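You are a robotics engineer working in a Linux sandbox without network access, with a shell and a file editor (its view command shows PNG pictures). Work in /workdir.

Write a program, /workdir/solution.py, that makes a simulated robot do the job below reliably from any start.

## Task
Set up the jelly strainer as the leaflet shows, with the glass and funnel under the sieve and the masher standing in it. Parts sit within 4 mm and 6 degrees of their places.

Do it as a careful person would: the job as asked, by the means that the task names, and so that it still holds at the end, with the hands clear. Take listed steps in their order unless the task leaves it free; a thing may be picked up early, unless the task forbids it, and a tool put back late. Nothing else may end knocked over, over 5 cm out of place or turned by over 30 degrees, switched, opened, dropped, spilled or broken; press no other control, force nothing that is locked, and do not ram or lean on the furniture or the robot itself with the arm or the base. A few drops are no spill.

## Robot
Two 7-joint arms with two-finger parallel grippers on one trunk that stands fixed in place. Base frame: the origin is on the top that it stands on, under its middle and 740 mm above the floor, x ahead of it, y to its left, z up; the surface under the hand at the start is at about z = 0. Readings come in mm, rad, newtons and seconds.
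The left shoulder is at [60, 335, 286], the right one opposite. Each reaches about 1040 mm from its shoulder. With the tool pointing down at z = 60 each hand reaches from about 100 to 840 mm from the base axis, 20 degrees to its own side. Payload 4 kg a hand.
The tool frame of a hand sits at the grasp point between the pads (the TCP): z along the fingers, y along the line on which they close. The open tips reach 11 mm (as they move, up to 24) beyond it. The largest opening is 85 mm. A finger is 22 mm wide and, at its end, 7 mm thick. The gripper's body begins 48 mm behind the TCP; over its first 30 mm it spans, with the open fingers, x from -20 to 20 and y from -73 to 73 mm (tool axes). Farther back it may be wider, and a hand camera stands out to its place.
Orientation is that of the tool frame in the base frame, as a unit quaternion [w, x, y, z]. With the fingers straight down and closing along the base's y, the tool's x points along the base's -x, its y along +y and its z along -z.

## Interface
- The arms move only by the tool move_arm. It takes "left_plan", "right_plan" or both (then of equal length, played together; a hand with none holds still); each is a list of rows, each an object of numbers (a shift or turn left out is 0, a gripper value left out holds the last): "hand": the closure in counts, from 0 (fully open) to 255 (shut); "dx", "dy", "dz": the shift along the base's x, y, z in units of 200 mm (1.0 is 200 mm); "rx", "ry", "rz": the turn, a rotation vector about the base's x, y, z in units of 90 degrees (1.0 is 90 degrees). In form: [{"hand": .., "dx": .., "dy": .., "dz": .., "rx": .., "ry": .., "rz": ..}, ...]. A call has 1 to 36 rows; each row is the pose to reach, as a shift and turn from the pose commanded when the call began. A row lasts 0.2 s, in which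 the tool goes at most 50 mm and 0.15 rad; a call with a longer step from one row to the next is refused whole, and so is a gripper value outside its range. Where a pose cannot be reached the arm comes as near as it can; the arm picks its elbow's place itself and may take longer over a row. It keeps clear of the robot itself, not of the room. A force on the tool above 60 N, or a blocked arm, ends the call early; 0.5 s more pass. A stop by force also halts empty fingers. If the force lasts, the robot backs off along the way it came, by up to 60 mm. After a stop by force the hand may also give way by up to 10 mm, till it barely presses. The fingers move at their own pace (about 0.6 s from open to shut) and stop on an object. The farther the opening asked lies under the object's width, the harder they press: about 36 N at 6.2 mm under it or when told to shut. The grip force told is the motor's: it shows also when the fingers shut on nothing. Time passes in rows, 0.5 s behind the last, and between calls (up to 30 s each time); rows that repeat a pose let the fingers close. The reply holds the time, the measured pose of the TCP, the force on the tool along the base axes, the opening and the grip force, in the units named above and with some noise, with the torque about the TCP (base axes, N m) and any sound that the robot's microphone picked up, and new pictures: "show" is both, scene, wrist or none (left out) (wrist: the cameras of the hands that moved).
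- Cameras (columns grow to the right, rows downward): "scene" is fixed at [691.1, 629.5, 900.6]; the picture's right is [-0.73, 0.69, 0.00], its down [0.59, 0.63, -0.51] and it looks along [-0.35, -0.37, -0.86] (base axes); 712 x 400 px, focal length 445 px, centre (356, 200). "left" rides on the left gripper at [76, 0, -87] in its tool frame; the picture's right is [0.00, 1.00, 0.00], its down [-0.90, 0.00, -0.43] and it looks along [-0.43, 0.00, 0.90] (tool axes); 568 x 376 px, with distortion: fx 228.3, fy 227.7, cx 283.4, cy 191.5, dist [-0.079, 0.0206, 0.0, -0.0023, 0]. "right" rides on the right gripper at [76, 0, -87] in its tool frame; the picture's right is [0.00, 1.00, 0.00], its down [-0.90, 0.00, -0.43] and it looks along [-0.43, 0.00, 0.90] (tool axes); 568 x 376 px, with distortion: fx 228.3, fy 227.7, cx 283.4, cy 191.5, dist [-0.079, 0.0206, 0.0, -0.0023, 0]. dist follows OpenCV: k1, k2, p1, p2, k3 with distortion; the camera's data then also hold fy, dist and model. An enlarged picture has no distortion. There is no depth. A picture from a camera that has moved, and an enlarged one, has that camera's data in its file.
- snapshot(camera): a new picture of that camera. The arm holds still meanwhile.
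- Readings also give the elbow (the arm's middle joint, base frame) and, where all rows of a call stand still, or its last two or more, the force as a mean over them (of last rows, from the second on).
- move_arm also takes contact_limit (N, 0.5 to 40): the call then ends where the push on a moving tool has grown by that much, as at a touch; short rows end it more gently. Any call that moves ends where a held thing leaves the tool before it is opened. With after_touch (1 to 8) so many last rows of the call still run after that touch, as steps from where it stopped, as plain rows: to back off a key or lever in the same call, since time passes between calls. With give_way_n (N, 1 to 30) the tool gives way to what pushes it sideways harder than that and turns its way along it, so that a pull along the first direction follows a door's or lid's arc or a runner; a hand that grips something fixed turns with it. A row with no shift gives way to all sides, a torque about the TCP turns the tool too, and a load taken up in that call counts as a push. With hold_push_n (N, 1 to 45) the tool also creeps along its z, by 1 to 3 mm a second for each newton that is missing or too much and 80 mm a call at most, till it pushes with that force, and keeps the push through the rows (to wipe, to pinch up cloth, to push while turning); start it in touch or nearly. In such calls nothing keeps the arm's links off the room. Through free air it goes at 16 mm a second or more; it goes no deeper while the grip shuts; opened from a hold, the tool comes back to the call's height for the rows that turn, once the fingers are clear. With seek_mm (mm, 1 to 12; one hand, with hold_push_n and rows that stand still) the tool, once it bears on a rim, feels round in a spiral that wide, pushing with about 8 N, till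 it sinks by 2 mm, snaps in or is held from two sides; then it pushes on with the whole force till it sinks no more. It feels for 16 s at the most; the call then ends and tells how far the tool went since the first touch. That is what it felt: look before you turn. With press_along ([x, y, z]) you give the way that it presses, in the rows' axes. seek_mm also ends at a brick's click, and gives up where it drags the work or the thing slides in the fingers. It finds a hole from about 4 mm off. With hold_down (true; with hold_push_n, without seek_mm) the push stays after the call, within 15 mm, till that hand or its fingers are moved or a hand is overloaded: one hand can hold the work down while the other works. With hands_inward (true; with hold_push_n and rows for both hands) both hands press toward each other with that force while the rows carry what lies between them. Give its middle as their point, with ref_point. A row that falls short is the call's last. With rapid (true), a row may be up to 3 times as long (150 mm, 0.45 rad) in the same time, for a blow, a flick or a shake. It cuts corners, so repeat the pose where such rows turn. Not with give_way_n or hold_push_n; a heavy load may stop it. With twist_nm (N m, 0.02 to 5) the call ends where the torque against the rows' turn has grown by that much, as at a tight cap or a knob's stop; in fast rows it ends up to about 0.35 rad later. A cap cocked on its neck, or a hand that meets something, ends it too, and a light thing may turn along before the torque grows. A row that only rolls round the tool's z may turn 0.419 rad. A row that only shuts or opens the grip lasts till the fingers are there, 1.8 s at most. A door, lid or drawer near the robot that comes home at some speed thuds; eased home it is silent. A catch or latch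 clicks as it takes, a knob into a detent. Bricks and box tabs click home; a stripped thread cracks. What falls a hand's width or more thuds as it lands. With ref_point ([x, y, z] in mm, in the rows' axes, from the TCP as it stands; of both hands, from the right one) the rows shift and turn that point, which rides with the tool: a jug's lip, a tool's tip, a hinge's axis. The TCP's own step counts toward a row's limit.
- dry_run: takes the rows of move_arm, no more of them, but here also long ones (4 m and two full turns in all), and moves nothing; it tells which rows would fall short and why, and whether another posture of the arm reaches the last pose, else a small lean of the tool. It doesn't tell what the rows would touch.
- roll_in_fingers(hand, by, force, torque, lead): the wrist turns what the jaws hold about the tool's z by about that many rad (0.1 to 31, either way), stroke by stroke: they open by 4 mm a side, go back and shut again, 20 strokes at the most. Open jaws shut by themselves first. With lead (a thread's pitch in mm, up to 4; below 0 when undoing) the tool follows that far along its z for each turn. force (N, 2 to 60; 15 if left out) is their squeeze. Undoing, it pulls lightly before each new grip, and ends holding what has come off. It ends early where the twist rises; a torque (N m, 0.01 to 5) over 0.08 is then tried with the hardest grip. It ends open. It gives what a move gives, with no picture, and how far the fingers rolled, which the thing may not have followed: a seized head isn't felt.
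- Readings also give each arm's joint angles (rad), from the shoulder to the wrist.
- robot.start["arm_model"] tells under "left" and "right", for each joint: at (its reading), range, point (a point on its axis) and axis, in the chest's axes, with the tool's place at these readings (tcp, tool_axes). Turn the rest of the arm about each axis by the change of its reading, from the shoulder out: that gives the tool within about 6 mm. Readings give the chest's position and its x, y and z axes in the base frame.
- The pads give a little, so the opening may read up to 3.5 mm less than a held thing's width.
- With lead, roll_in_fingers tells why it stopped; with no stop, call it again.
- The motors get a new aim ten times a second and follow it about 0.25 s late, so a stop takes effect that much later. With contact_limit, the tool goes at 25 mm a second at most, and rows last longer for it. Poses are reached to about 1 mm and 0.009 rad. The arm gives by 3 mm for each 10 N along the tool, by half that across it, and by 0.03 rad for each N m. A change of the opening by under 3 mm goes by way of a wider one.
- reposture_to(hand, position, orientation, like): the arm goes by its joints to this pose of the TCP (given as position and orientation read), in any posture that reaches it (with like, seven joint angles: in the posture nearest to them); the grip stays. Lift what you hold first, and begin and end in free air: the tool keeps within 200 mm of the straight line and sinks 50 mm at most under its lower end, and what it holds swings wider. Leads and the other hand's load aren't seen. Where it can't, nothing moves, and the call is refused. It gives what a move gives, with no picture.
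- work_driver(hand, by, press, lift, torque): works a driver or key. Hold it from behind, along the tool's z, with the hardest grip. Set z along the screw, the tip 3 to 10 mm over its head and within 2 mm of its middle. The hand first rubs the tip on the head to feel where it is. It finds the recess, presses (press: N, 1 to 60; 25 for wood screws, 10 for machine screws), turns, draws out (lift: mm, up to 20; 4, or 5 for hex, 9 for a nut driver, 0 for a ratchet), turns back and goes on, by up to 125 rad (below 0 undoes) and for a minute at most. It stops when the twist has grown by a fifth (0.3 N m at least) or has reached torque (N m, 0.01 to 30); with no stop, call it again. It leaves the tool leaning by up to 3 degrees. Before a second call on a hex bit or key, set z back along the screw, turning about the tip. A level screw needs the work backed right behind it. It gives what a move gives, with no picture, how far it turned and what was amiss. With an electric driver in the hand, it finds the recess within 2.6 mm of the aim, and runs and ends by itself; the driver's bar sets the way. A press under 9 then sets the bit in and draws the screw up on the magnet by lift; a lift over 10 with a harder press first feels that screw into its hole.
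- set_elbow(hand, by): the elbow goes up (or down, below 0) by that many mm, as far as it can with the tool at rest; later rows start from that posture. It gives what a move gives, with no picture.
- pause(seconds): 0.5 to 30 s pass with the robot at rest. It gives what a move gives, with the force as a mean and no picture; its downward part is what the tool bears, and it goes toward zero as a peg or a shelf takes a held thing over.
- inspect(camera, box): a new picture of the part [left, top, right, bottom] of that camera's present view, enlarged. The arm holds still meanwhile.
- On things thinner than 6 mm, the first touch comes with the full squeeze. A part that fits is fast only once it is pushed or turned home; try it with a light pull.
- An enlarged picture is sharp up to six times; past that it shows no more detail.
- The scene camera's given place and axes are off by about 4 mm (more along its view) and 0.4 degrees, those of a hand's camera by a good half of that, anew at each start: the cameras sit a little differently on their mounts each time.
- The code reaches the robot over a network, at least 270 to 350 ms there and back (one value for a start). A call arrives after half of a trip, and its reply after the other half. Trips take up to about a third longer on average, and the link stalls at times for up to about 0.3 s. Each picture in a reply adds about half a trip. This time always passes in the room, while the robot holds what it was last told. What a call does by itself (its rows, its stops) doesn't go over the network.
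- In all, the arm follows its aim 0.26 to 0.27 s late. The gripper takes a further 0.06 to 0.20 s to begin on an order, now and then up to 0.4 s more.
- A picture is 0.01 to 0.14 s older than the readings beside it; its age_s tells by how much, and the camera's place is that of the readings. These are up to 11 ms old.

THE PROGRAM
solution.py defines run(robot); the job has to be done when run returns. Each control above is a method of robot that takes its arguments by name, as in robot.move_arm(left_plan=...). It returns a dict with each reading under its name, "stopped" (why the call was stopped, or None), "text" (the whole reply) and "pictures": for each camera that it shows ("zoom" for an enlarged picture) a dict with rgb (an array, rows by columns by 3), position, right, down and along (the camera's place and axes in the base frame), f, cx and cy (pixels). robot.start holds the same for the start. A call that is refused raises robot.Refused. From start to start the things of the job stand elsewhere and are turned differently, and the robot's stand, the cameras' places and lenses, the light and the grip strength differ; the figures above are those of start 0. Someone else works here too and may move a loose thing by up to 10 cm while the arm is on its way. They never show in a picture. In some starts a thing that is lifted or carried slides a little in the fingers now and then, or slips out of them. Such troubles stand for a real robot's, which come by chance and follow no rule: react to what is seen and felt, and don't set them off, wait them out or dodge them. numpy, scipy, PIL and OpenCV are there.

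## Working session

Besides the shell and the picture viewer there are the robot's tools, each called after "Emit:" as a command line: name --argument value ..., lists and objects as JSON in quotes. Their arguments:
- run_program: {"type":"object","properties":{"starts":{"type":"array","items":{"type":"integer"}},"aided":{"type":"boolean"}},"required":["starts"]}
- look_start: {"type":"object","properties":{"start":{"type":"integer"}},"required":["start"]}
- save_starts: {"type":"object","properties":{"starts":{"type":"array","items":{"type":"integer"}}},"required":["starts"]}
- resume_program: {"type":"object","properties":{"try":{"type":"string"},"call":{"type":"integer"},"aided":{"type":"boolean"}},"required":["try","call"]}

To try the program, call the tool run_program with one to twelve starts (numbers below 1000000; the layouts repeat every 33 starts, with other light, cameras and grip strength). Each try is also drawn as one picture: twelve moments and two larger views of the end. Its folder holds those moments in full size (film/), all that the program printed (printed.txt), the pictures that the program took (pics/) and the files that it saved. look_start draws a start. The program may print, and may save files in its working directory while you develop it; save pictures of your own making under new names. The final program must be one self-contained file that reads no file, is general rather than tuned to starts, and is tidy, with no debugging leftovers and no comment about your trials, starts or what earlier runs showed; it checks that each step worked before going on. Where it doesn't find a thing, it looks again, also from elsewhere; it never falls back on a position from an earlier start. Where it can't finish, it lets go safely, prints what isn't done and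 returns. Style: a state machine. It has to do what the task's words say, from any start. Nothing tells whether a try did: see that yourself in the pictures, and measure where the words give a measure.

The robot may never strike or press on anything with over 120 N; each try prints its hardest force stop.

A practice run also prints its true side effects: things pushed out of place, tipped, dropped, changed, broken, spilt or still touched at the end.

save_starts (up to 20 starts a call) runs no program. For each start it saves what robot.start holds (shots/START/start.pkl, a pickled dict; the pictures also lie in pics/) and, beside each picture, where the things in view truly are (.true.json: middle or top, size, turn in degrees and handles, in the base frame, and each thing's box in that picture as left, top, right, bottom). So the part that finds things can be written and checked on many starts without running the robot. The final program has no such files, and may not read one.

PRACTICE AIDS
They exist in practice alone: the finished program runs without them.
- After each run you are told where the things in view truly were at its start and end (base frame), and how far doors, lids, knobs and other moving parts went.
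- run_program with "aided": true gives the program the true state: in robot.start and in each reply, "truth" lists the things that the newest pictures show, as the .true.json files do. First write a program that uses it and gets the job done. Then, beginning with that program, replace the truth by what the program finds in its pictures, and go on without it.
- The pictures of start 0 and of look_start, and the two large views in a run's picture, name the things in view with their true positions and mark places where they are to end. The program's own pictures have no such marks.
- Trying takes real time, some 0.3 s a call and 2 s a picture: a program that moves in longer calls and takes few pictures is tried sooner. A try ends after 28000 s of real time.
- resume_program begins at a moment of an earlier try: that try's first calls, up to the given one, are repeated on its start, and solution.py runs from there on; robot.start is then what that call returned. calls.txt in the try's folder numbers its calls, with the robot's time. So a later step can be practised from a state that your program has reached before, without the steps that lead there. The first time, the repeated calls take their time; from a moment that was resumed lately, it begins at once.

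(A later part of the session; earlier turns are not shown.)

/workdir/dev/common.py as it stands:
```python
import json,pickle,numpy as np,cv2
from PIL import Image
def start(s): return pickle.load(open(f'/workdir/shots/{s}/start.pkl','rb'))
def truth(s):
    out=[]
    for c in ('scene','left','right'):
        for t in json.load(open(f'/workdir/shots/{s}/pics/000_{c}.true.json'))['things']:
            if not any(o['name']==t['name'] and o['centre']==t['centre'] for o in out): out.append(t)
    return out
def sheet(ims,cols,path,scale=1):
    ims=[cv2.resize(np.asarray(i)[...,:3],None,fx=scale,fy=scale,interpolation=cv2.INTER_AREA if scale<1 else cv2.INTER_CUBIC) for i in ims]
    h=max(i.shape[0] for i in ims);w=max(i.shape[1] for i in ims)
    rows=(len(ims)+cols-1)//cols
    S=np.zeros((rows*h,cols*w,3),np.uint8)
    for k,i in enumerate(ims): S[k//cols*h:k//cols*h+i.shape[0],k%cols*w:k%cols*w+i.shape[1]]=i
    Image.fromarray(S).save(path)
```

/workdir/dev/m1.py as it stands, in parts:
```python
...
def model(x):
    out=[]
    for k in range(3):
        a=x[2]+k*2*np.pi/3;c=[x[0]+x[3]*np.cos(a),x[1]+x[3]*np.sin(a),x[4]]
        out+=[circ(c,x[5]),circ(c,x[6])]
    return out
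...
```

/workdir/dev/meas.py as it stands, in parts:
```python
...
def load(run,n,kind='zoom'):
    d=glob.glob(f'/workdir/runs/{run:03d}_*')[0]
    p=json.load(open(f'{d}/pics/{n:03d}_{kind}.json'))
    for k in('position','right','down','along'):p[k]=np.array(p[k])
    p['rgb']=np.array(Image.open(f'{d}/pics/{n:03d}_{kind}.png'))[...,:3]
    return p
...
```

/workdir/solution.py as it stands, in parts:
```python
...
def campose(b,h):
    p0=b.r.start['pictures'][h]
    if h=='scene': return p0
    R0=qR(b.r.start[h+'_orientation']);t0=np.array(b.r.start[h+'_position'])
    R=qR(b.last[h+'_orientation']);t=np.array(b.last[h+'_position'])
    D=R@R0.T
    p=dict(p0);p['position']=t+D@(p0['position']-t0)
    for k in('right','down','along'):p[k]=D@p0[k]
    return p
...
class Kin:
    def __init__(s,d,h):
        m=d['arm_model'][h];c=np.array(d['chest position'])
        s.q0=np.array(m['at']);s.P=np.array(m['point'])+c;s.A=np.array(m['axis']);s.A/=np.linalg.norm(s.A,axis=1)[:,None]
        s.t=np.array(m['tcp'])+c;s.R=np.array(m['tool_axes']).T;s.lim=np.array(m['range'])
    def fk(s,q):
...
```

View /workdir/v/a.png

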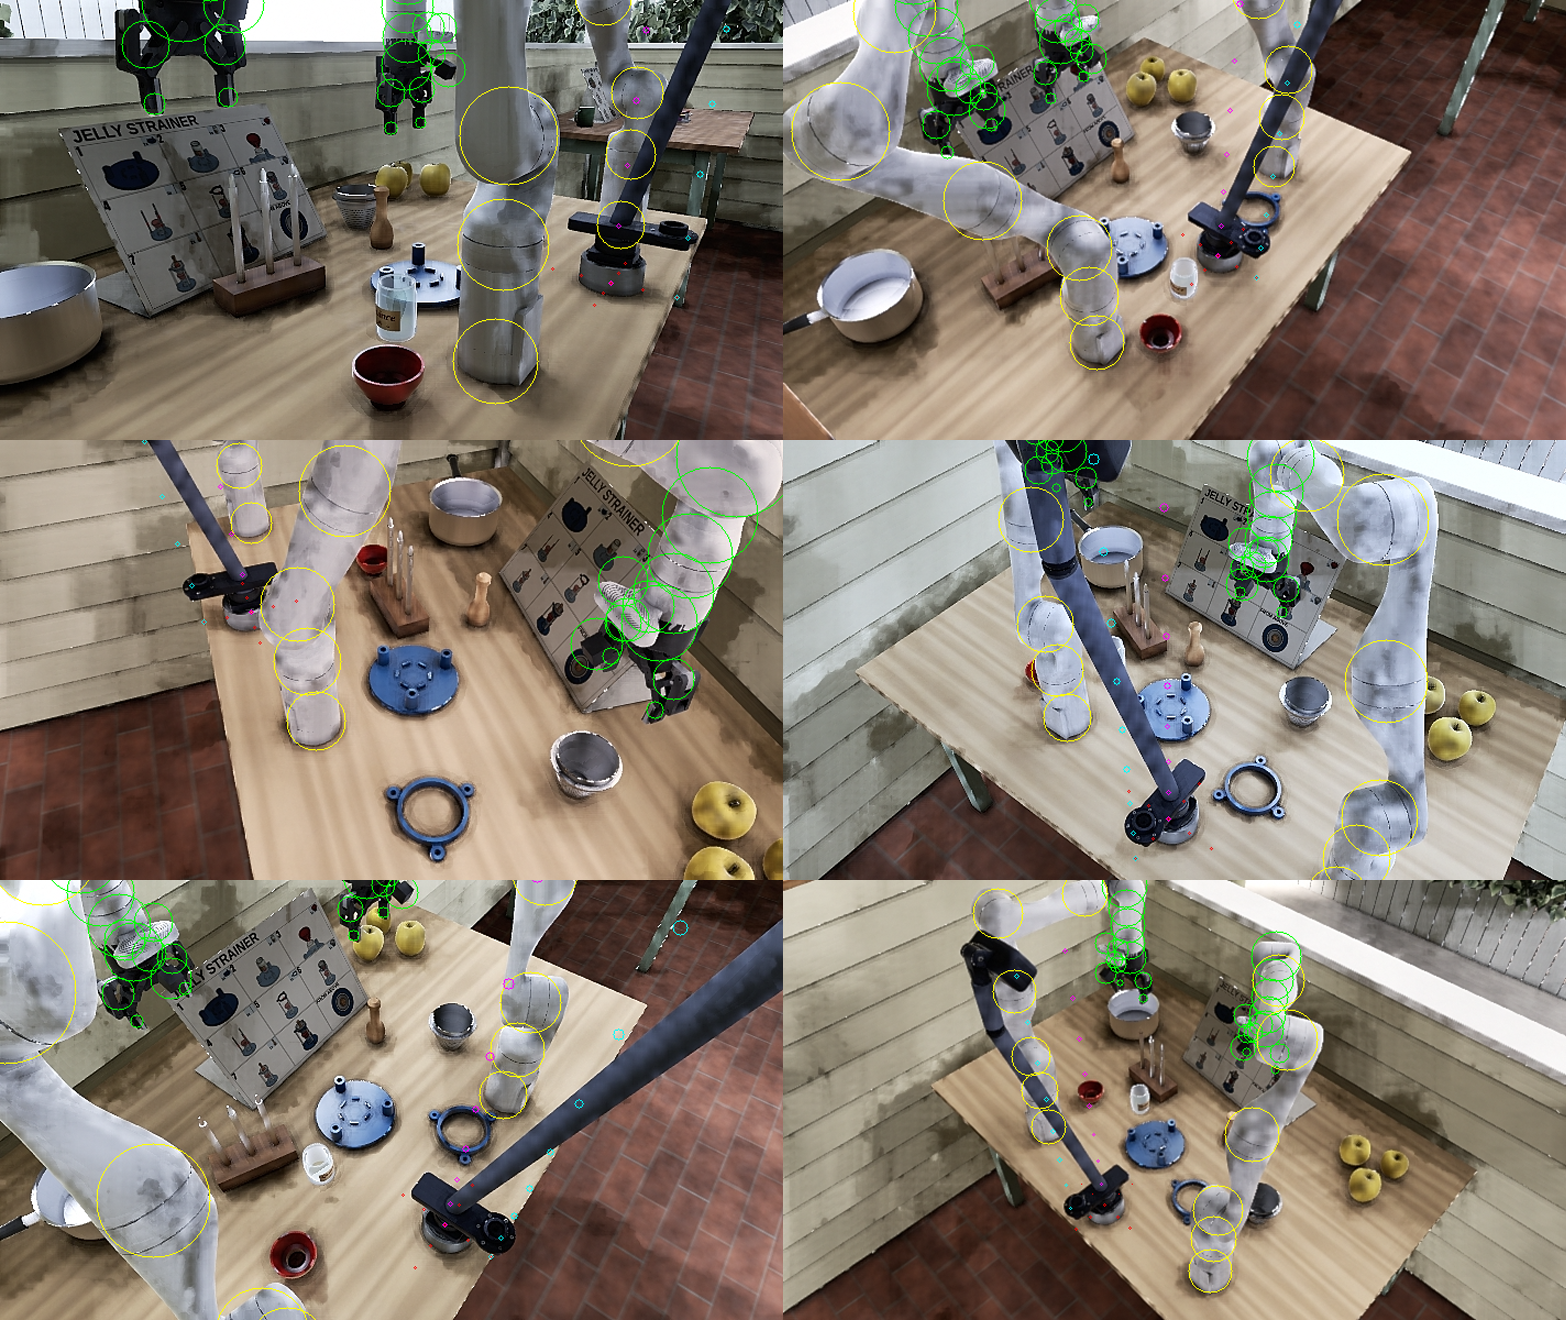

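```bash
mkdir -p /workdir/src; cd /workdir/src; cat > a_head.py <<'E'
"""Sets up the jelly strainer in the leaflet's order: glass, funnel, legs, hoop, sieve, masher.

Parts are found by colour and measured by fitting their outlines to enlarged hand-camera
pictures. Every move is tried first on a model of the arms. Lengths are in mm, angles in rad.
A tool pose is (x, y, z, yaw, pitch, roll); all angles 0 is fingers down, camera looking ahead.
A part's pose is a 4 x 4 frame whose origin is the middle of its underside.
"""
from dataclasses import dataclass
from enum import Enum, auto

import cv2
import numpy as np
from scipy.spatial.transform import Rotation

UP = np.array([0.0, 0.0, 1.0])
FINGERS_DOWN = np.diag([-1.0, 1.0, -1.0])
DEG = np.pi / 180


class Setback(Exception):
    """A step did not go as it should."""


# ---------------------------------------------------------------- geometry

def unit(v):
    return v / np.maximum(np.linalg.norm(v, axis=-1, keepdims=True), 1e-9)


def wrap(angle, period=2 * np.pi):
    return (angle + period / 2) % period - period / 2


def heading(angle):
    angle = np.asarray(angle, float)
    return np.stack([np.cos(angle), np.sin(angle), np.zeros_like(angle)], -1)


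def frame(origin=(0, 0, 0), axes=np.eye(3)):
    result = np.eye(4)
    result[:3, :3], result[:3, 3] = axes, origin
    return result


def upright(x, y, z=0.0, yaw=0.0):
    return frame((x, y, z), Rotation.from_rotvec(UP * yaw).as_matrix())


def place(pose, points):
    return np.asarray(points, float) @ pose[:3, :3].T + pose[:3, 3]


def yaw_of(pose):
    return np.arctan2(pose[1, 0] - pose[0, 1], pose[0, 0] + pose[1, 1])


def lean_of(pose):
    return np.arccos(np.clip(pose[2, 2], -1, 1))


def gap(a, b):
    """The level distance between the origins of two frames."""
    return np.linalg.norm(a[:2, 3] - b[:2, 3])


def tool_axes(poses):
    return Rotation.from_euler("ZYX", poses[..., 3:]).as_matrix() @ FINGERS_DOWN


def tool_frame(pose):
    return frame(pose[:3], tool_axes(np.asarray(pose, float)))


def tool_pose(tool):
    return np.r_[tool[:3, 3], Rotation.from_matrix(tool[:3, :3] @ FINGERS_DOWN).as_euler("ZYX")]


def raised(pose, by):
    return pose + np.array([0, 0, by, 0, 0, 0.0])

E
cat > c_motion.py <<'E'

# ---------------------------------------------------------------- obstacles

class Rod:
    """A capsule round a line segment."""

    def __init__(self, start, end, radius):
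        self.start, self.radius = np.array(start, float), radius
        self.span = np.array(end, float) - self.start

    def distance(self, points):
        offset = points - self.start
        share = np.clip(offset @ self.span / max(self.span @ self.span, 1e-6), 0, 1)
        return np.linalg.norm(offset - share[..., None] * self.span, axis=-1) - self.radius


class Slab:
    """A box of the given half sizes, grown sideways by a radius: also a cylinder."""

    def __init__(self, pose, height, half=(0, 0), radius=0.0):
        self.inverse, self.height, self.half, self.radius = np.linalg.inv(pose), height, half, radius

    def distance(self, points):
        local = place(self.inverse, points)
        side = np.linalg.norm(np.maximum(abs(local[..., :2]) - self.half, 0), axis=-1) - self.radius
        over = abs(local[..., 2] - self.height / 2) - self.height / 2
        return np.hypot(np.maximum(side, 0), np.maximum(over, 0))


def clearance(obstacles, centres, radii):
    """The least distance from each set of balls to the obstacles."""
    least = np.full(centres.shape[:-2], 1000.0)
    for obstacle in obstacles:
        least = np.minimum(least, (obstacle.distance(centres) - radii).min(-1))
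    return least


MAST = [Slab(frame(), 80, radius=48), Slab(upright(-22, 0), 108, half=(100, 33)),
        Rod((0, 0, 100), (-190, 0, 650), 25), Rod((-190, 0, 650), (-130, 0, 830), 75)]


# ---------------------------------------------------------------- the arms

FULL_OPENING = 85.0
UPPER_ARM, FOREARM, WRIST_TO_TCP = 420.8, 314.4, 309.5


def tip_reach(opening):
    """How far the finger tips stand beyond the TCP."""
    return np.sqrt(57.0 ** 2 - (opening / 2 - 5.3) ** 2) - 32.5


def hand_balls(opening):
    """Balls (x, y, z, radius) in the tool frame that cover fingers, camera and wrist."""
    tip, half = tip_reach(opening), opening / 2
    balls = [(0, 0, -105, 44), (0, 0, -150, 46), (0, 0, -200, 48), (0, 0, -250, 52),
             (82, 0, -99, 32), (50, 0, -125, 25)]
    for side in (-1, 1):
        balls += [(x, side * (half + 4), tip - 7, 7) for x in (-5, 5)]
        balls += [(0, side * (half + 6), tip - 24, 12), (0, side * (half + 12), tip - 45, 19),
                  (0, side * (half / 2 + 29), -62, 25), (0, side * 42, -90, 24),
                  (55, side * 22, -165, 30)]
    return np.array(balls, float)


class Chain:
    """The kinematics of one arm, for many postures at once."""

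    def __init__(self, model, chest):
        self.zero, self.limits = np.array(model["at"]), np.array(model["range"])
        self.points, self.tcp = place(chest, model["point"]), place(chest, model["tcp"])
        self.axes = unit(np.array(model["axis"]) @ chest[:3, :3].T)
        self.tool = Rotation.from_matrix(chest[:3, :3] @ np.array(model["tool_axes"]).T).as_matrix()
        self.shoulder = np.r_[self.points[0, :2], self.points[1, 2]]
        self.sense = np.sign(self.axes[0, 2])
        self.skew = np.cross(np.eye(3), self.axes[:, None])

    def forward(self, joints):
        """The TCP, the tool's axes, and each joint's point and axis."""
        turn, shift = np.tile(np.eye(3), (len(joints), 1, 1)), np.zeros((len(joints), 3))
        points, axes = [], []
        for point, axis, skew, angle in zip(self.points, self.axes, self.skew, (joints - self.zero).T):
            points.append(turn @ point + shift)
            axes.append(turn @ axis)
            angle = angle[:, None, None]
            turn = turn @ (np.eye(3) + np.sin(angle) * skew + (1 - np.cos(angle)) * (skew @ skew))
            shift = points[-1] - turn @ point
        return turn @ self.tcp + shift, turn @ self.tool, np.stack(points, 1), np.stack(axes, 1)

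    def converge(self, joints, poses, rounds):
        """Least joint steps to the poses, as the robot takes them, and the slack left there."""
        goal = tool_axes(poses)
        for _ in range(rounds):
            tcp, tool, points, axes = self.forward(joints)
            error = np.c_[(poses[:, :3] - tcp) / 1000,
                          Rotation.from_matrix(goal @ tool.transpose(0, 2, 1)).as_rotvec()]
            slope = np.concatenate([np.cross(axes, tcp[:, None] - points) / 1000, axes], -1)
            normal = slope.transpose(0, 2, 1) @ slope + 2e-5 * np.eye(6)
            step = (slope @ np.linalg.solve(normal, error[..., None]))[..., 0]
            size = abs(step).max(1)
            joints = joints + step / np.maximum(size / 0.6, 1)[:, None]
        room = np.minimum(joints - self.limits[:, 0], self.limits[:, 1] - joints)
        room[:, [0, 2, 4, 6]] = (room[:, [0, 2, 4, 6]] + 0.05) / 3
        slack = np.minimum(room.min(1), (joints[:, 3] - 0.3) / 2)
        return joints, np.where(size < 0.05, slack, -1.0)

    def bearing(self, poses):
        return np.arctan2(poses[..., 1] - self.shoulder[1], poses[..., 0] - self.shoulder[0])

    def unwound(self, poses, twist=0.0):
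        """The poses with their yaw counted so that the wrist's twist is nearest to the given one."""
        poses = np.array(poses, float)
        middle = self.bearing(poses) + np.pi + twist
        poses[..., 3] = middle + wrap(poses[..., 3] - middle)
        return poses

    def posture(self, poses):
        """Joint angles with the elbow upright, and their slack."""
        wrist = poses[:, :3] - WRIST_TO_TCP * tool_axes(poses)[:, :, 2]
        bearing, offset = self.bearing(wrist), wrist - self.shoulder
        far = np.clip(np.linalg.norm(offset, axis=1), 200, 730)
        elbow = np.arccos((far ** 2 - UPPER_ARM ** 2 - FOREARM ** 2) / (2 * UPPER_ARM * FOREARM))
        lift = np.arccos(unit(offset)[:, 2]) - np.arcsin(FOREARM * np.sin(elbow) / far)
        bend = np.pi - lift - elbow + poses[:, 4] * np.cos(poses[:, 3] - bearing)
        none = np.zeros(len(poses))
        seed = np.c_[self.sense * bearing, lift, none, elbow, none, np.maximum(bend, 0.2),
                     self.sense * wrap(poses[:, 3] - bearing - np.pi)]
        return self.converge(seed, poses, 9)

    def follow(self, joints, paths):
        """The postures along each path of poses, and each path's least slack."""
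        joints, postures, slacks = np.tile(joints, (len(paths), 1)), [], []
        for poses in paths.transpose(1, 0, 2):
            joints, slack = self.converge(joints, poses, 3)
            postures.append(joints)
            slacks.append(slack)
        return np.stack(postures, 1), np.min(slacks, 0)

    def column(self):
        foot = self.shoulder * [1, 1, 0]
        return [Rod(foot, foot + 150 * UP, 53), Rod(self.shoulder - 60 * UP, self.shoulder, 68)]

    def rods(self, joints):
        """The whole arm as an obstacle."""
        tcp, tool, points, _ = (value[0] for value in self.forward(joints[None]))
        hand = frame(tcp, tool)
        return self.column() + [
            Rod(points[1], points[3], 68), Rod(points[3], points[5], 62), Rod(points[5], tcp, 55),
            Rod(*place(hand, [(0, -45, -60), (0, 45, -60)]), 35),
            Rod(*place(hand, [(75, 0, -99), (55, 0, -165)]), 48)]

    def room(self, joints, balls, obstacles):
        """The clearance of the forearm and of balls that ride on the tool, for each posture."""
        tcp, tool, points, _ = self.forward(joints.reshape(-1, 7))
        carried = tcp[:, None] + balls[:, :3] @ tool.transpose(0, 2, 1)
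        share = np.linspace(0, 1, 5)[:, None]
        forearm = points[:, None, 3] * (1 - share) + points[:, None, 5] * share
        least = np.minimum(clearance(obstacles + self.column(), carried, balls[:, 3]),
                           clearance(obstacles, forearm, 62))
        upper, offset = unit(points[:, 3] - points[:, 1])[:, None], carried - points[:, None, 1]
        along = np.clip((offset * upper).sum(-1, keepdims=True), 0, UPPER_ARM)
        own = np.linalg.norm(offset - along * upper, axis=-1) - balls[:, 3] - 50
        return np.minimum(least, own.min(1)).reshape(joints.shape[:-1])

    def routes(self, start, goal, floor):
        """Ways up, across and down at several heights: straight, or bowed round the arm's column."""
        share = np.linspace(0, 1, 17)[1:, None]
        ends = np.array([start, goal])
        reach = np.linalg.norm(ends[:, :2] - self.shoulder[:2], axis=1)
        bearing = self.bearing(ends)
        lowest = max(start[2], goal[2], floor)
        for height in lowest + np.array([0, 40, 80, 130, 180, 240]):
            first, last = raised(start, height - start[2]), raised(goal, height - goal[2])
            for bow in (None, 0, 70):
                across = first + share * (last - first)
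                if bow is not None:
                    radius = reach[0] + share * (reach[1] - reach[0]) + bow * np.sin(np.pi * share)
                    arc = heading(bearing[0] + share[:, 0] * (bearing[1] - bearing[0]))
                    across[:, :2] = (self.shoulder + radius * arc)[:, :2]
                yield np.r_[np.linspace(start, first, 5), across, np.linspace(last, goal, 5)[1:]]

    def route(self, joints, start, goal, balls, obstacles, floor=0.0):
        """The best clear way from start to goal as (poses, postures), or None."""
        start = self.unwound(start, self.sense * joints[6])
        paths = np.array(list(self.routes(start, self.unwound(goal), floor)))
        postures, slack = self.follow(joints, paths)
        room = self.room(postures, balls, obstacles)
        needed = np.minimum(np.minimum(room[:, 0], np.maximum(room[:, -1], 5)) - 3, 15)
        cost = (np.linalg.norm(np.diff(paths[..., :3], axis=1), axis=-1).sum(1)
                + 25 * np.maximum(45 - room[:, 4:-4], 0).mean(1) + 3000 * np.maximum(0.08 - slack, 0))
        cost[(slack < 0.012) | (room.min(1) < needed)] = np.inf
        best = cost.argmin()
        return (paths[best], postures[best]) if np.isfinite(cost[best]) else None


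class Arm:
    """One arm with its gripper and camera."""

    def __init__(self, robot, side):
        start = robot.start
        chest = frame(start["chest position"], np.array(start["chest axes"]).T)
        self.robot, self.side = robot, side
        self.chain = Chain(start["arm_model"][side], chest)
        self.outward = np.sign(self.chain.shoulder[1])
        self.rest = np.r_[self.chain.shoulder[:2] + (230, 0), 400, np.pi, 0, 0]
        self.read(start)
        self.aim = self.tool
        self.lens = start["pictures"][side]
        self.told_mount = np.linalg.inv(self.tool) @ camera_frame(self.lens)
        self.mount = self.told_mount

    def read(self, reply):
        w, x, y, z = reply[f"{self.side}_orientation"]
        self.tool = frame(reply[f"{self.side}_position"], Rotation.from_quat([x, y, z, w]).as_matrix())
        self.joints = np.array(reply[f"{self.side}_joint angles"])
        self.opening = reply[f"{self.side}_gripper_width"]
        self.force = np.array(reply.get(f"{self.side}_mean force", reply[f"{self.side}_contact_force"]))

    @property
    def pose(self):
        return tool_pose(self.tool)

    def play(self, tools, opening=None, **options):
        """Runs through tool frames, one to a row. Returns why it ended early, or None."""
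        for first in range(0, len(tools), 36):
            rows = []
            for tool in tools[first:first + 36]:
                shift = (tool[:3, 3] - self.aim[:3, 3]) / 200
                turn = Rotation.from_matrix(tool[:3, :3] @ self.aim[:3, :3].T).as_rotvec() / (np.pi / 2)
                rows.append(dict(zip(("dx", "dy", "dz", "rx", "ry", "rz"), np.r_[shift, turn].tolist())))
            if opening is not None:
                rows[0]["hand"] = int(np.clip(round(255 * (1 - opening / FULL_OPENING)), 0, 255))
            reply = self.robot.move_arm(**{f"{self.side}_plan": rows}, **options)
            self.read(reply)
            trouble = reply["stopped"] or ("out of reach" if "out of reach" in reply["text"] else None)
            self.aim = self.tool if trouble else tool
            if trouble:
                return trouble
        return None

    def glide(self, poses, pace=45.0, **options):
        """Moves smoothly through the poses at up to pace mm a row."""
        poses = np.vstack([tool_pose(self.aim), poses])
        poses[:, 3] = np.unwrap(poses[:, 3])
        steps = np.diff(poses, axis=0)
        rows = np.maximum(np.linalg.norm(steps[:, :3], axis=1) / pace, abs(steps[:, 3:]).sum(1) / 0.14)
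        marks = np.r_[0, np.cumsum(rows + 1e-9)]
        speeds = np.r_[0.5, np.ones(int(marks[-1])), 0.5]
        moments = np.cumsum(speeds) * marks[-1] / speeds.sum()
        samples = np.stack([np.interp(moments, marks, column) for column in poses.T], 1)
        return self.play([tool_frame(pose) for pose in samples], **options)

    def shift(self, change, **options):
        """Changes the commanded pose by so much."""
        return self.glide([tool_pose(self.aim) + np.r_[change, np.zeros(6 - len(change))]], **options)

    def settle(self, pose, within=0.5):
        """Corrects the commanded pose until the measured one is the wanted one."""
        for _ in range(4):
            error = pose - self.pose
            error[3:] = wrap(error[3:])
            if np.linalg.norm(error * [1, 1, 0.5, 40, 40, 40]) < within:
                break
            trouble = self.shift(error, pace=15)
            if trouble:
                raise Setback(trouble)

    def set_opening(self, opening):
        return self.play([self.aim] * 2, opening)

    def straighten(self):
        """Brings the elbow upright again, with the tool where it is."""
        joints, slack = self.chain.posture(self.pose[None])
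        if slack[0] > 0 and abs(joints[0] - self.joints).max() > 0.5:
            x, y, z, w = Rotation.from_matrix(self.tool[:3, :3]).as_quat().tolist()
            try:
                self.read(self.robot.reposture_to(hand=self.side, position=self.tool[:3, 3].tolist(),
                                                  orientation=[w, x, y, z], like=joints[0].tolist()))
            except self.robot.Refused:
                return
            self.aim = self.tool

    def view(self, picture):
        tool = camera_frame(picture) @ np.linalg.inv(self.told_mount)
        return View(picture, tool @ self.mount, tool, self.opening)

    def look(self, points=None):
        """A new picture: the whole view, or enlarged on the given points."""
        if points is None:
            return self.view(self.robot.snapshot(camera=self.side)["pictures"][self.side])
        size = np.array(self.lens["rgb"].shape[1::-1])
        pixels = View(self.lens, self.tool @ self.mount).project(points)
        low, high = np.clip(pixels.min(0), 0, size - 60), np.clip(pixels.max(0), 60, size)
        half = np.maximum(high - low, 60) / 2
        middle = np.clip((low + high) / 2, half, size - half)
        box = [int(edge) for edge in np.r_[middle - half, middle + half]]
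        return self.view(self.robot.inspect(camera=self.side, box=box)["pictures"]["zoom"])

E
cat > b_view.py <<'E'

# ---------------------------------------------------------------- pictures

def camera_frame(picture):
    axes = np.stack([picture["right"], picture["down"], picture["along"]], 1)
    return frame(picture["position"], Rotation.from_matrix(axes).as_matrix())


class View:
    def __init__(self, picture, camera, tool=None, opening=None):
        self.picture, self.camera, self.tool, self.opening = picture, camera, tool, opening

    def project(self, points):
        local = (np.asarray(points, float) - self.camera[:3, 3]) @ self.camera[:3, :3]
        depth = np.maximum(local[..., 2], 1.0)
        x, y = np.clip(local[..., 0] / depth, -3, 3), np.clip(local[..., 1] / depth, -3, 3)
        lens = self.picture
        if "dist" in lens:
            k1, k2, p1, p2, k3 = lens["dist"]
            r2 = x * x + y * y
            gain = 1 + r2 * (k1 + r2 * (k2 + r2 * k3))
            x, y = (x * gain + 2 * p1 * x * y + p2 * (r2 + 2 * x * x),
                    y * gain + 2 * p2 * x * y + p1 * (r2 + 2 * y * y))
        return np.stack([lens["cx"] + lens["f"] * x, lens["cy"] + lens.get("fy", lens["f"]) * y], -1)

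E
cat > ../dev/survey_run.py <<'E'
import pickle
def run(robot):
    np.set_printoptions(precision=2,suppress=True,linewidth=150)
    arms=sorted([Arm(robot,s) for s in('left','right')],key=lambda a:a.pose[1]*a.outward)
    out=[]
    for arm,other in (arms,arms[::-1]):
        s=arm.outward
        for k,g in enumerate(([450,s*220,400,np.pi,25*DEG,0],[230,s*130,380,np.pi,0,0],arm.rest)):
            r=arm.chain.route(arm.joints,arm.pose,np.array(g),hand_balls(85),MAST+other.chain.rods(other.joints))
            if r is None: print('no route',arm.side,k);continue
            t=arm.glide(r[0]);print(arm.side[0],k,t,arm.joints,abs(arm.joints-r[1][-1]).max().round(2))
            v=arm.look();out.append(('wide',arm.side,v.picture,arm.tool,arm.opening))
            if k:
                v=arm.look(place(arm.tool,[(11,-56,14),(11,56,14),(-11,50,-15),(-11,-50,-15)]));out.append(('fingers',arm.side,v.picture,arm.tool,arm.opening))
    pickle.dump(out,open('views.pkl','wb'))
    import os
    print('.'*1500)
E
cat a_head.py b_view.py c_motion.py ../dev/survey_run.py | grep -v "print('.'" > ../solution.py
```

```text
(no output)
```

Emit:
run_program --starts '[0,3,2]'

```text
start 0: the program ran to its end; ended at 28 s after 16 calls; force stops 0; side effects: none; picture: runs/007_start0/film.png
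truly, at the start (base frame, mm): strainer foot middle [431.0, 186.0, 24.0], turned -53.0 degrees; strainer leg middle [564.0, 479.0, 107.0], turned -113.0 degrees; strainer leg middle [544.0, 433.0, 107.0], turned -113.0 degrees; strainer leg middle [525.0, 387.0, 107.0], turned -113.0 degrees; jelly glass middle [272.0, 352.0, 39.0], turned -116.0 degrees; jam funnel middle [668.0, 370.0, 23.0], turned -51.0 degrees; sieve hoop middle [150.0, 159.0, 8.0], turned 90.0 degrees; cone sieve middle [214.0, -55.0, 42.0], turned 36.0 degrees; wooden masher middle [353.0, 5.0, 61.0], turned -89.0 degrees; leg block middle [544.0, 433.0, 19.0], turned -113.0 degrees; leaflet middle [632.0, -67.0, 133.0], turned -143.0 degrees; windfall quince middle [338.0, -303.0, 42.0], turned -135.0 degrees; windfall quince middle [219.0, -305.0, 42.0], turned -35.0 degrees
truly, at the end (base frame, mm): strainer foot middle [431.0, 186.0, 24.0], turned -53.0 degrees; strainer leg middle [564.0, 479.0, 107.0], turned -113.0 degrees; strainer leg middle [544.0, 433.0, 107.0], turned -113.0 degrees; strainer leg middle [525.0, 387.0, 107.0], turned -113.0 degrees; jelly glass middle [272.0, 352.0, 39.0], turned -116.0 degrees; jam funnel middle [668.0, 370.0, 23.0], turned -51.0 degrees; sieve hoop middle [150.0, 159.0, 8.0], turned 90.0 degrees; cone sieve middle [214.0, -55.0, 42.0], turned 36.0 degrees; wooden masher middle [353.0, 5.0, 61.0], turned -89.0 degrees; windfall quince middle [338.0, -303.0, 42.0], turned -135.0 degrees; windfall quince middle [219.0, -305.0, 42.0], turned -35.0 degrees; windfall quince middle [295.0, -405.0, 37.0], turned -85.0 degrees
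r 0 None [ 0.65 -0.08  0.23  1.73  0.22  1.1  -0.48] 0.09
r 1 None [ 0.87 -0.12  0.02  1.74  0.    1.53 -0.86] 0.05
r 2 None [ 0.7  -0.26  0.5   1.74  0.12  1.63 -0.21] 0.01
l 0 None [ 0.63 -0.08  0.2   1.73  0.22  1.1  -0.49] 0.04
l 1 None [ 0.77 -0.13 -0.08  1.74 -0.01  1.52 -0.85] 0.04
l 2 None [ 0.66 -0.25  0.48  1.74  0.11  1.62 -0.18] 0.08

start 3: the program ran to its end; ended at 28 s after 16 calls; force stops 0; side effects: none; picture: runs/007_start3/film.png
truly, at the start (base frame, mm): strainer foot middle [265.0, -291.0, 24.0], turned -84.0 degrees; strainer leg middle [304.0, -43.0, 107.0], turned -87.0 degrees; strainer leg middle [306.0, -93.0, 107.0], turned -87.0 degrees; strainer leg middle [309.0, -143.0, 107.0], turned -87.0 degrees; jam funnel middle [299.0, 58.0, 23.0], turned 83.0 degrees; sieve hoop middle [185.0, -554.0, 8.0], turned 44.0 degrees; cone sieve middle [440.0, -592.0, 42.0], turned 37.0 degrees; wooden masher middle [455.0, -174.0, 61.0], turned -79.0 degrees; windfall quince middle [603.0, -726.0, 42.0], turned -90.0 degrees; windfall quince middle [521.0, -811.0, 42.0], turned 10.0 degrees; stewing pan middle [580.0, 205.0, 46.0], turned 75.0 degrees; windfall quince middle [645.0, -828.0, 37.0], turned -40.0 degrees; leaflet middle [644.0, -267.0, 133.0], turned -96.0 degrees
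truly, at the end (base frame, mm): strainer foot middle [265.0, -291.0, 24.0], turned -84.0 degrees; strainer leg middle [304.0, -43.0, 107.0], turned -87.0 degrees; strainer leg middle [306.0, -93.0, 107.0], turned -87.0 degrees; strainer leg middle [309.0, -143.0, 107.0], turned -87.0 degrees; jelly glass middle [63.0, -105.0, 39.0], turned 119.0 degrees; jam funnel middle [299.0, 58.0, 23.0], turned 83.0 degrees; sieve hoop middle [185.0, -554.0, 8.0], turned 44.0 degrees; cone sieve middle [440.0, -592.0, 42.0], turned 37.0 degrees; wooden masher middle [455.0, -174.0, 61.0], turned -79.0 degrees; leg block middle [306.0, -93.0, 19.0], turned -87.0 degrees
l 0 stopped in row 6 (left hand): the arm was blocked (forearm on something outside); the commanded pose is now the measured one [-2.03 -0.55 -1.21  1.54 -0.52  1.8  -2.3 ] 1.65
l 1 None [-0.51 -0.27 -0.99  1.72 -0.23  1.57 -0.47] 0.01
l 2 stopped in row 7 (left hand): the arm was blocked (forearm on something outside); the commanded pose is now the measured one [-0.5  -0.24 -0.43  1.74 -0.1   1.62  0.11] 0.05
r 0 None [ 0.1  -0.07 -0.28  1.71  0.16  1.09 -0.42] 0.06
r 1 None [ 0.2  -0.14 -0.55  1.73 -0.07  1.53 -0.74] 0.05
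r 2 None [ 0.01 -0.21  0.01  1.74  0.    1.61  0.  ] 0.01

start 2: the program ran to its end; ended at 27 s after 16 calls; force stops 0; side effects: none; picture: runs/007_start2/film.png
truly, at the start (base frame, mm): strainer foot middle [170.0, 110.0, 24.0], turned -89.0 degrees; strainer leg middle [298.0, 364.0, 107.0], turned -103.0 degrees; strainer leg middle [286.0, 315.0, 107.0], turned -103.0 degrees; strainer leg middle [274.0, 267.0, 107.0], turned -103.0 degrees; jelly glass middle [4.0, 124.0, 39.0], turned 173.0 degrees; jam funnel middle [-41.0, 257.0, 23.0], turned 166.0 degrees; sieve hoop middle [21.0, -155.0, 8.0], turned -73.0 degrees; cone sieve middle [266.0, -255.0, 42.0], turned 4.0 degrees; wooden masher middle [338.0, -51.0, 61.0], turned 150.0 degrees; leaflet middle [511.0, 12.0, 133.0], turned -89.0 degrees; leg block middle [286.0, 315.0, 19.0], turned -103.0 degrees; stewing pan middle [480.0, 605.0, 46.0], turned 75.0 degrees
truly, at the end (base frame, mm): strainer foot middle [170.0, 110.0, 24.0], turned -89.0 degrees; strainer leg middle [298.0, 364.0, 107.0], turned -103.0 degrees; strainer leg middle [286.0, 315.0, 107.0], turned -103.0 degrees; strainer leg middle [274.0, 267.0, 107.0], turned -103.0 degrees; jelly glass middle [4.0, 124.0, 39.0], turned 173.0 degrees; jam funnel middle [-41.0, 257.0, 23.0], turned 166.0 degrees; sieve hoop middle [21.0, -155.0, 8.0], turned -73.0 degrees; cone sieve middle [266.0, -255.0, 42.0], turned 4.0 degrees; wooden masher middle [338.0, -51.0, 61.0], turned 150.0 degrees; leg block middle [286.0, 315.0, 19.0], turned -103.0 degrees; windfall quince middle [421.0, -411.0, 42.0], turned 10.0 degrees; windfall quince middle [503.0, -326.0, 42.0], turned -90.0 degrees
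r 0 None [ 0.7  -0.09  0.27  1.74  0.23  1.1  -0.49] 0.08
r 1 None [ 0.91 -0.13  0.04  1.74  0.01  1.53 -0.87] 0.04
r 2 None [ 0.75 -0.27  0.53  1.75  0.13  1.62 -0.23] 0.01
l 0 None [ 1.07 -0.11  0.6   1.74  0.28  1.11 -0.54] 0.01
l 1 None [ 1.23 -0.14  0.31  1.76  0.04  1.52 -0.93] 0.01
l 2 None [ 1.14 -0.36  0.74  1.76  0.24  1.65 -0.42] 0.02
```

```bash
cd /workdir/dev; python3 -c "
from common import *
import glob
ims=[]
for d in sorted(glob.glob('../runs/*/views.pkl'))[:2]:
    v=pickle.load(open(d,'rb'));ims+=[x[2]['rgb'] for x in v if x[0]=='wide']+[x[2]['rgb'] for x in v if x[0]!='wide'][1:3]
sheet(ims,4,'../v/a.png',.8)"
```

```text
(no output)
```

View /workdir/v/a.png

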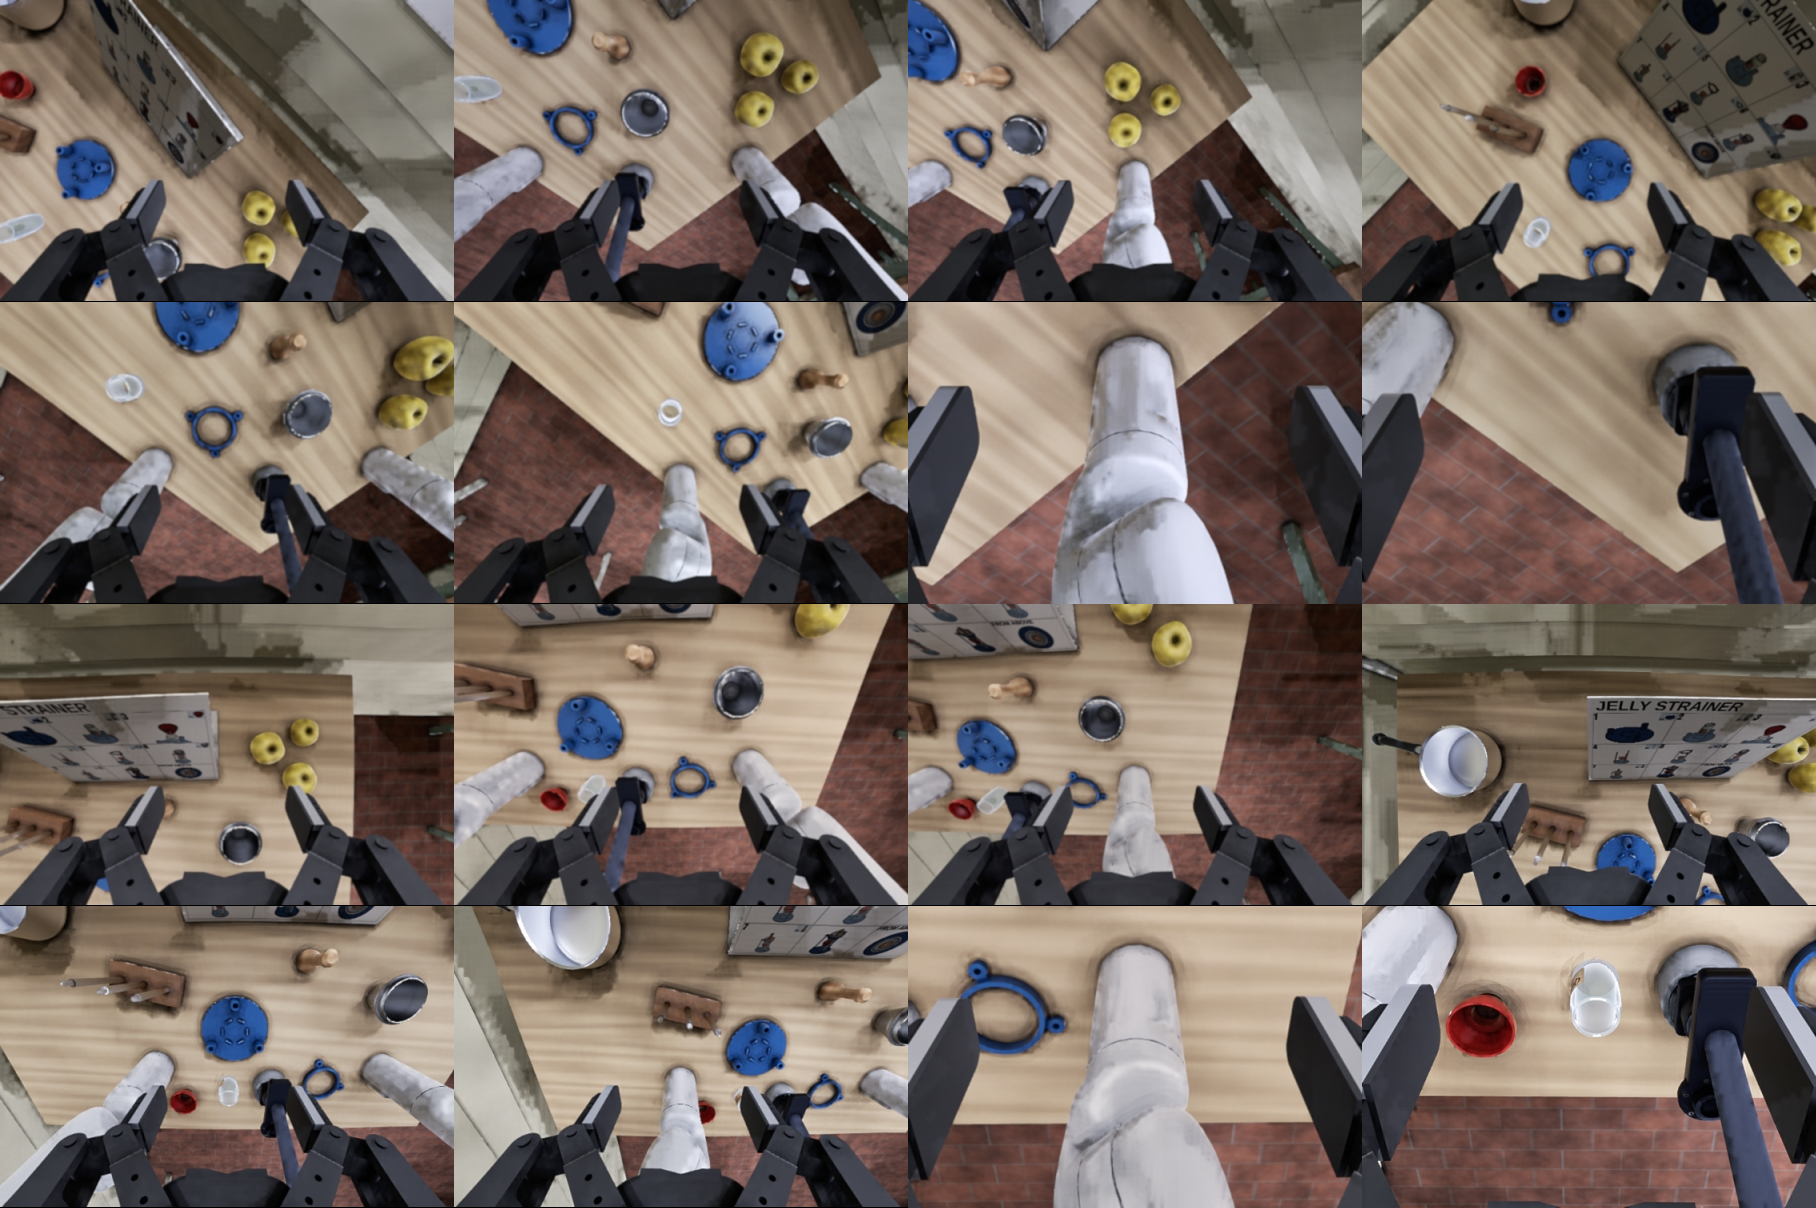

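```bash
cd /workdir/dev; python3 -c "
from common import *
for s in range(33):
    d=start(s);print(s,d['left_joint angles'],d['left_elbow'],'|',d['right_joint angles'][::2],d['right_elbow'][1])
v=pickle.load(open('../runs/007_start3/views.pkl','rb'))
import glob
f=sorted(glob.glob('../runs/007_start3/film/*'))
sheet([start(3)['pictures']['left']['rgb'],v[3][2]['rgb'],Image.open(f[4])],3,'../v/a.png',.8)
"
```

```text
0 [0.082, 0.457, 0.838, 1.326, -0.335, 1.499, -2.414] [251.3, 322.8, 661.7] | [0.913, 0.012, -0.005, 2.241] -167.8
1 [0.009, 0.33, 0.634, 1.471, -0.195, 1.403, -2.51] [198.8, 334.0, 682.1] | [0.812, -0.019, 0.009, 2.309] -210.9
2 [1.92, -0.621, 1.052, 1.77, 0.534, 1.693, 2.253] [151.1, 552.9, 630.2] | [0.915, 0.075, -0.033, 2.299] -193.9
3 [-2.061, -0.661, -1.286, 1.883, -0.634, 1.492, -2.238] [174.8, 94.4, 613.2] | [-0.489, 0.258, -0.105, -2.386] -415.3
4 [0.264, 0.6, -0.445, 1.019, 0.246, 1.569, 2.503] [289.4, 273.8, 635.0] | [2.114, 1.45, 0.688, 2.386] -549.8
5 [0.03, 0.49, 0.81, 1.307, -0.349, 1.489, -2.393] [260.5, 330.2, 655.9] | [0.82, 0.005, -0.002, 2.327] -221.5
6 [-0.37, 0.405, 0.424, 1.363, -0.166, 1.408, -2.351] [213.3, 394.8, 670.2] | [0.838, 0.007, -0.003, 2.311] -210.2
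7 [0.054, 0.01, -0.126, 1.646, 0.002, 1.487, 2.96] [65.5, 333.2, 705.5] | [-0.014, -0.712, 0.236, 2.445] -338.5
8 [-0.07, 0.26, -0.632, 1.435, 0.154, 1.497, 2.583] [161.7, 342.9, 692.1] | [-0.75, -1.485, 0.653, 2.382] -506.6
9 [-0.061, 0.093, -0.328, 1.759, 0.031, 1.295, 2.868] [95.0, 339.1, 704.4] | [0.674, -0.101, 0.031, 2.365] -255.2
10 [-0.003, 0.124, 0.593, 1.703, -0.072, 1.337, -2.531] [115.0, 337.5, 701.8] | [0.897, -0.01, 0.005, 2.234] -174.6
11 [-0.33, 0.161, 0.365, 1.62, -0.058, 1.372, -2.44] [123.4, 357.8, 700.4] | [0.894, 0.01, -0.005, 2.258] -183.8
12 [-0.12, 0.36, 0.504, 1.578, -0.18, 1.25, -2.487] [209.5, 355.9, 679.4] | [0.911, 0.037, -0.017, 2.265] -185.2
13 [0.279, 0.705, -0.585, 1.026, 0.367, 1.501, 2.37] [321.6, 260.0, 607.4] | [1.009, 1.485, -0.506, -2.536] -165.1
14 [-0.216, 0.319, 0.48, 1.585, -0.152, 1.276, -2.421] [189.7, 366.3, 683.2] | [0.834, 0.017, -0.007, 2.325] -221.0
15 [0.206, 0.452, 0.81, 1.309, -0.323, 1.513, -2.571] [245.6, 301.0, 661.8] | [0.738, -0.042, 0.012, 2.363] -248.4
16 [0.393, 0.382, 0.904, 1.599, -0.307, 1.312, -2.585] [210.7, 275.1, 675.7] | [0.74, -0.054, 0.019, 2.347] -244.8
17 [-0.386, 0.412, 0.347, 1.501, -0.143, 1.253, -2.389] [215.3, 401.5, 671.9] | [0.803, 0.005, -0.002, 2.344] -232.9
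18 [-0.185, 0.087, 0.426, 1.649, -0.037, 1.414, -2.525] [100.7, 341.3, 706.7] | [0.92, 0.04, -0.017, 2.258] -183.3
19 [-0.396, 0.367, -0.773, 1.527, 0.26, 1.353, 2.742] [195.3, 394.6, 678.9] | [0.016, -0.628, 0.223, 2.463] -334.8
20 [0.269, 0.251, 0.932, 1.559, -0.204, 1.433, -2.466] [164.1, 304.8, 692.6] | [0.846, 0.07, -0.044, 2.354] -141.5
21 [-0.079, 0.218, -0.572, 1.491, 0.119, 1.466, 2.646] [147.1, 341.2, 698.1] | [-0.435, -1.049, 0.492, 2.471] -427.0
22 [0.571, 0.419, 1.166, 1.607, -0.391, 1.377, -2.501] [215.7, 239.8, 667.2] | [0.834, 0.045, -0.016, 2.351] -226.8
23 [0.564, 0.487, -0.185, 1.021, 0.086, 1.641, 2.419] [228.0, 230.8, 657.8] | [0.459, 1.075, -0.272, -2.51] -276.6
24 [-0.068, 0.374, -0.757, 1.513, 0.258, 1.36, 2.431] [210.0, 347.3, 679.4] | [-0.216, -0.808, 0.22, 2.527] -362.1
25 [-0.014, 0.112, 0.576, 1.644, -0.063, 1.403, -2.543] [111.6, 338.5, 706.6] | [0.867, 0.002, 0.0, 2.274] -202.1
26 [-0.449, 0.588, -1.199, 1.398, 0.545, 1.515, 2.423] [260.4, 438.3, 640.4] | [-0.113, -0.754, 0.225, 2.489] -351.7
27 [-0.372, 0.354, -1.089, 1.456, 0.314, 1.518, 2.435] [187.3, 390.3, 680.8] | [-0.436, -1.129, 0.527, 2.433] -434.8
28 [-0.236, 0.417, 0.548, 1.337, -0.215, 1.445, -2.37] [224.5, 377.4, 667.3] | [0.843, 0.003, -0.002, 2.302] -206.8
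29 [0.096, 0.398, -0.599, 1.497, 0.227, 1.318, 2.426] [219.5, 318.5, 674.9] | [-0.581, -1.262, 0.548, 2.449] -461.4
30 [-0.04, 0.412, -0.785, 1.487, 0.293, 1.365, 2.377] [221.4, 344.8, 671.7] | [-0.358, -0.956, 0.422, 2.522] -408.3
31 [-0.099, 0.525, 0.656, 1.391, -0.321, 1.332, -2.375] [273.0, 359.5, 647.5] | [0.831, 0.002, 0.0, 2.313] -219.6
32 [-0.084, 0.286, -0.649, 1.557, 0.176, 1.358, 2.557] [171.4, 344.6, 691.7] | [-0.719, -1.452, 0.637, 2.391] -500.5
```

View /workdir/v/a.png

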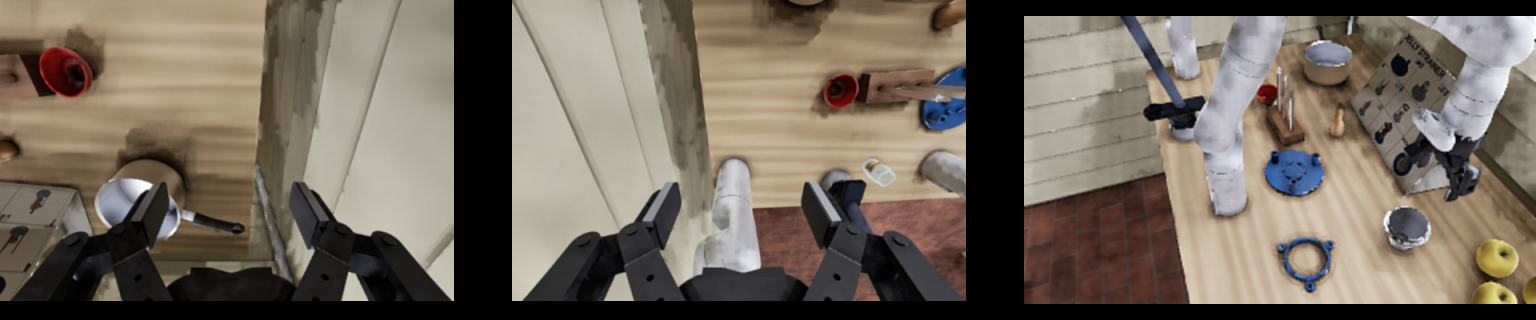

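```bash
cd /workdir/src; cat a_head.py b_view.py c_motion.py > ../solution.py; cat >> ../solution.py <<'E'
def run(robot):
    l,r=Arm(robot,'left'),Arm(robot,'right')
    print(l.glide([[400,150,300,0,0,0]]))
    l.look()
    for g in ([350,-300,400,np.pi/2,0,0],[350,-150,600,np.pi/2,-70*DEG,0]):
        print(r.glide([g]))
    r.look()
    print(r.glide([[520,-450,600,-.5,-70*DEG,0]]));r.look()
E
```

```text
(no output)
```

Emit:
run_program --starts '[3]'

```text
start 3: the program ran to its end; ended at 15 s after 7 calls; force stops 0; side effects: none; picture: runs/008_start3/film.png
truly, at the start (base frame, mm): strainer foot middle [265.0, -291.0, 24.0], turned -84.0 degrees; strainer leg middle [304.0, -43.0, 107.0], turned -87.0 degrees; strainer leg middle [306.0, -93.0, 107.0], turned -87.0 degrees; strainer leg middle [309.0, -143.0, 107.0], turned -87.0 degrees; jam funnel middle [299.0, 58.0, 23.0], turned 83.0 degrees; sieve hoop middle [185.0, -554.0, 8.0], turned 44.0 degrees; cone sieve middle [440.0, -592.0, 42.0], turned 37.0 degrees; wooden masher middle [455.0, -174.0, 61.0], turned -79.0 degrees; windfall quince middle [603.0, -726.0, 42.0], turned -90.0 degrees; windfall quince middle [521.0, -811.0, 42.0], turned 10.0 degrees; stewing pan middle [580.0, 205.0, 46.0], turned 75.0 degrees; windfall quince middle [645.0, -828.0, 37.0], turned -40.0 degrees; leaflet middle [644.0, -267.0, 133.0], turned -96.0 degrees
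truly, at the end (base frame, mm): strainer foot middle [265.0, -291.0, 24.0], turned -84.0 degrees; strainer leg middle [304.0, -43.0, 107.0], turned -87.0 degrees; strainer leg middle [306.0, -93.0, 107.0], turned -87.0 degrees; strainer leg middle [309.0, -143.0, 107.0], turned -87.0 degrees; jam funnel middle [299.0, 58.0, 23.0], turned 83.0 degrees; sieve hoop middle [185.0, -554.0, 8.0], turned 44.0 degrees; cone sieve middle [440.0, -592.0, 42.0], turned 37.0 degrees; wooden masher middle [455.0, -174.0, 61.0], turned -79.0 degrees; stewing pan middle [580.0, 205.0, 46.0], turned 75.0 degrees; leg block middle [306.0, -93.0, 19.0], turned -87.0 degrees
None
None
None
None
```

```bash
cd /workdir/dev; python3 -c "
from common import *
import glob
f=sorted(glob.glob('../runs/008_start3/pics/*right.png'));print(f,open(f[1][:-3]+'json').read())
sheet([np.array(Image.open(x))[::-1,::-1] for x in f[1:]]+[start(31)['pictures']['scene']['rgb']],3,'../v/a.png',.9)
"
```

```text
['../runs/008_start3/pics/000_right.png', '../runs/008_start3/pics/006_right.png', '../runs/008_start3/pics/009_right.png'] {"position": [349.0, -258.4, 559.4], "right": [-1.0, 0.0018, 0.0046], "down": [0.0044, -0.0966, 0.9953], "along": [0.0022, 0.9953, 0.0966], "f": 228.3, "cx": 283.4, "cy": 191.5, "fy": 227.7, "dist": [-0.079, 0.0206, 0.0, -0.0023, 0], "model": "radial", "age_s": 0.089}
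```

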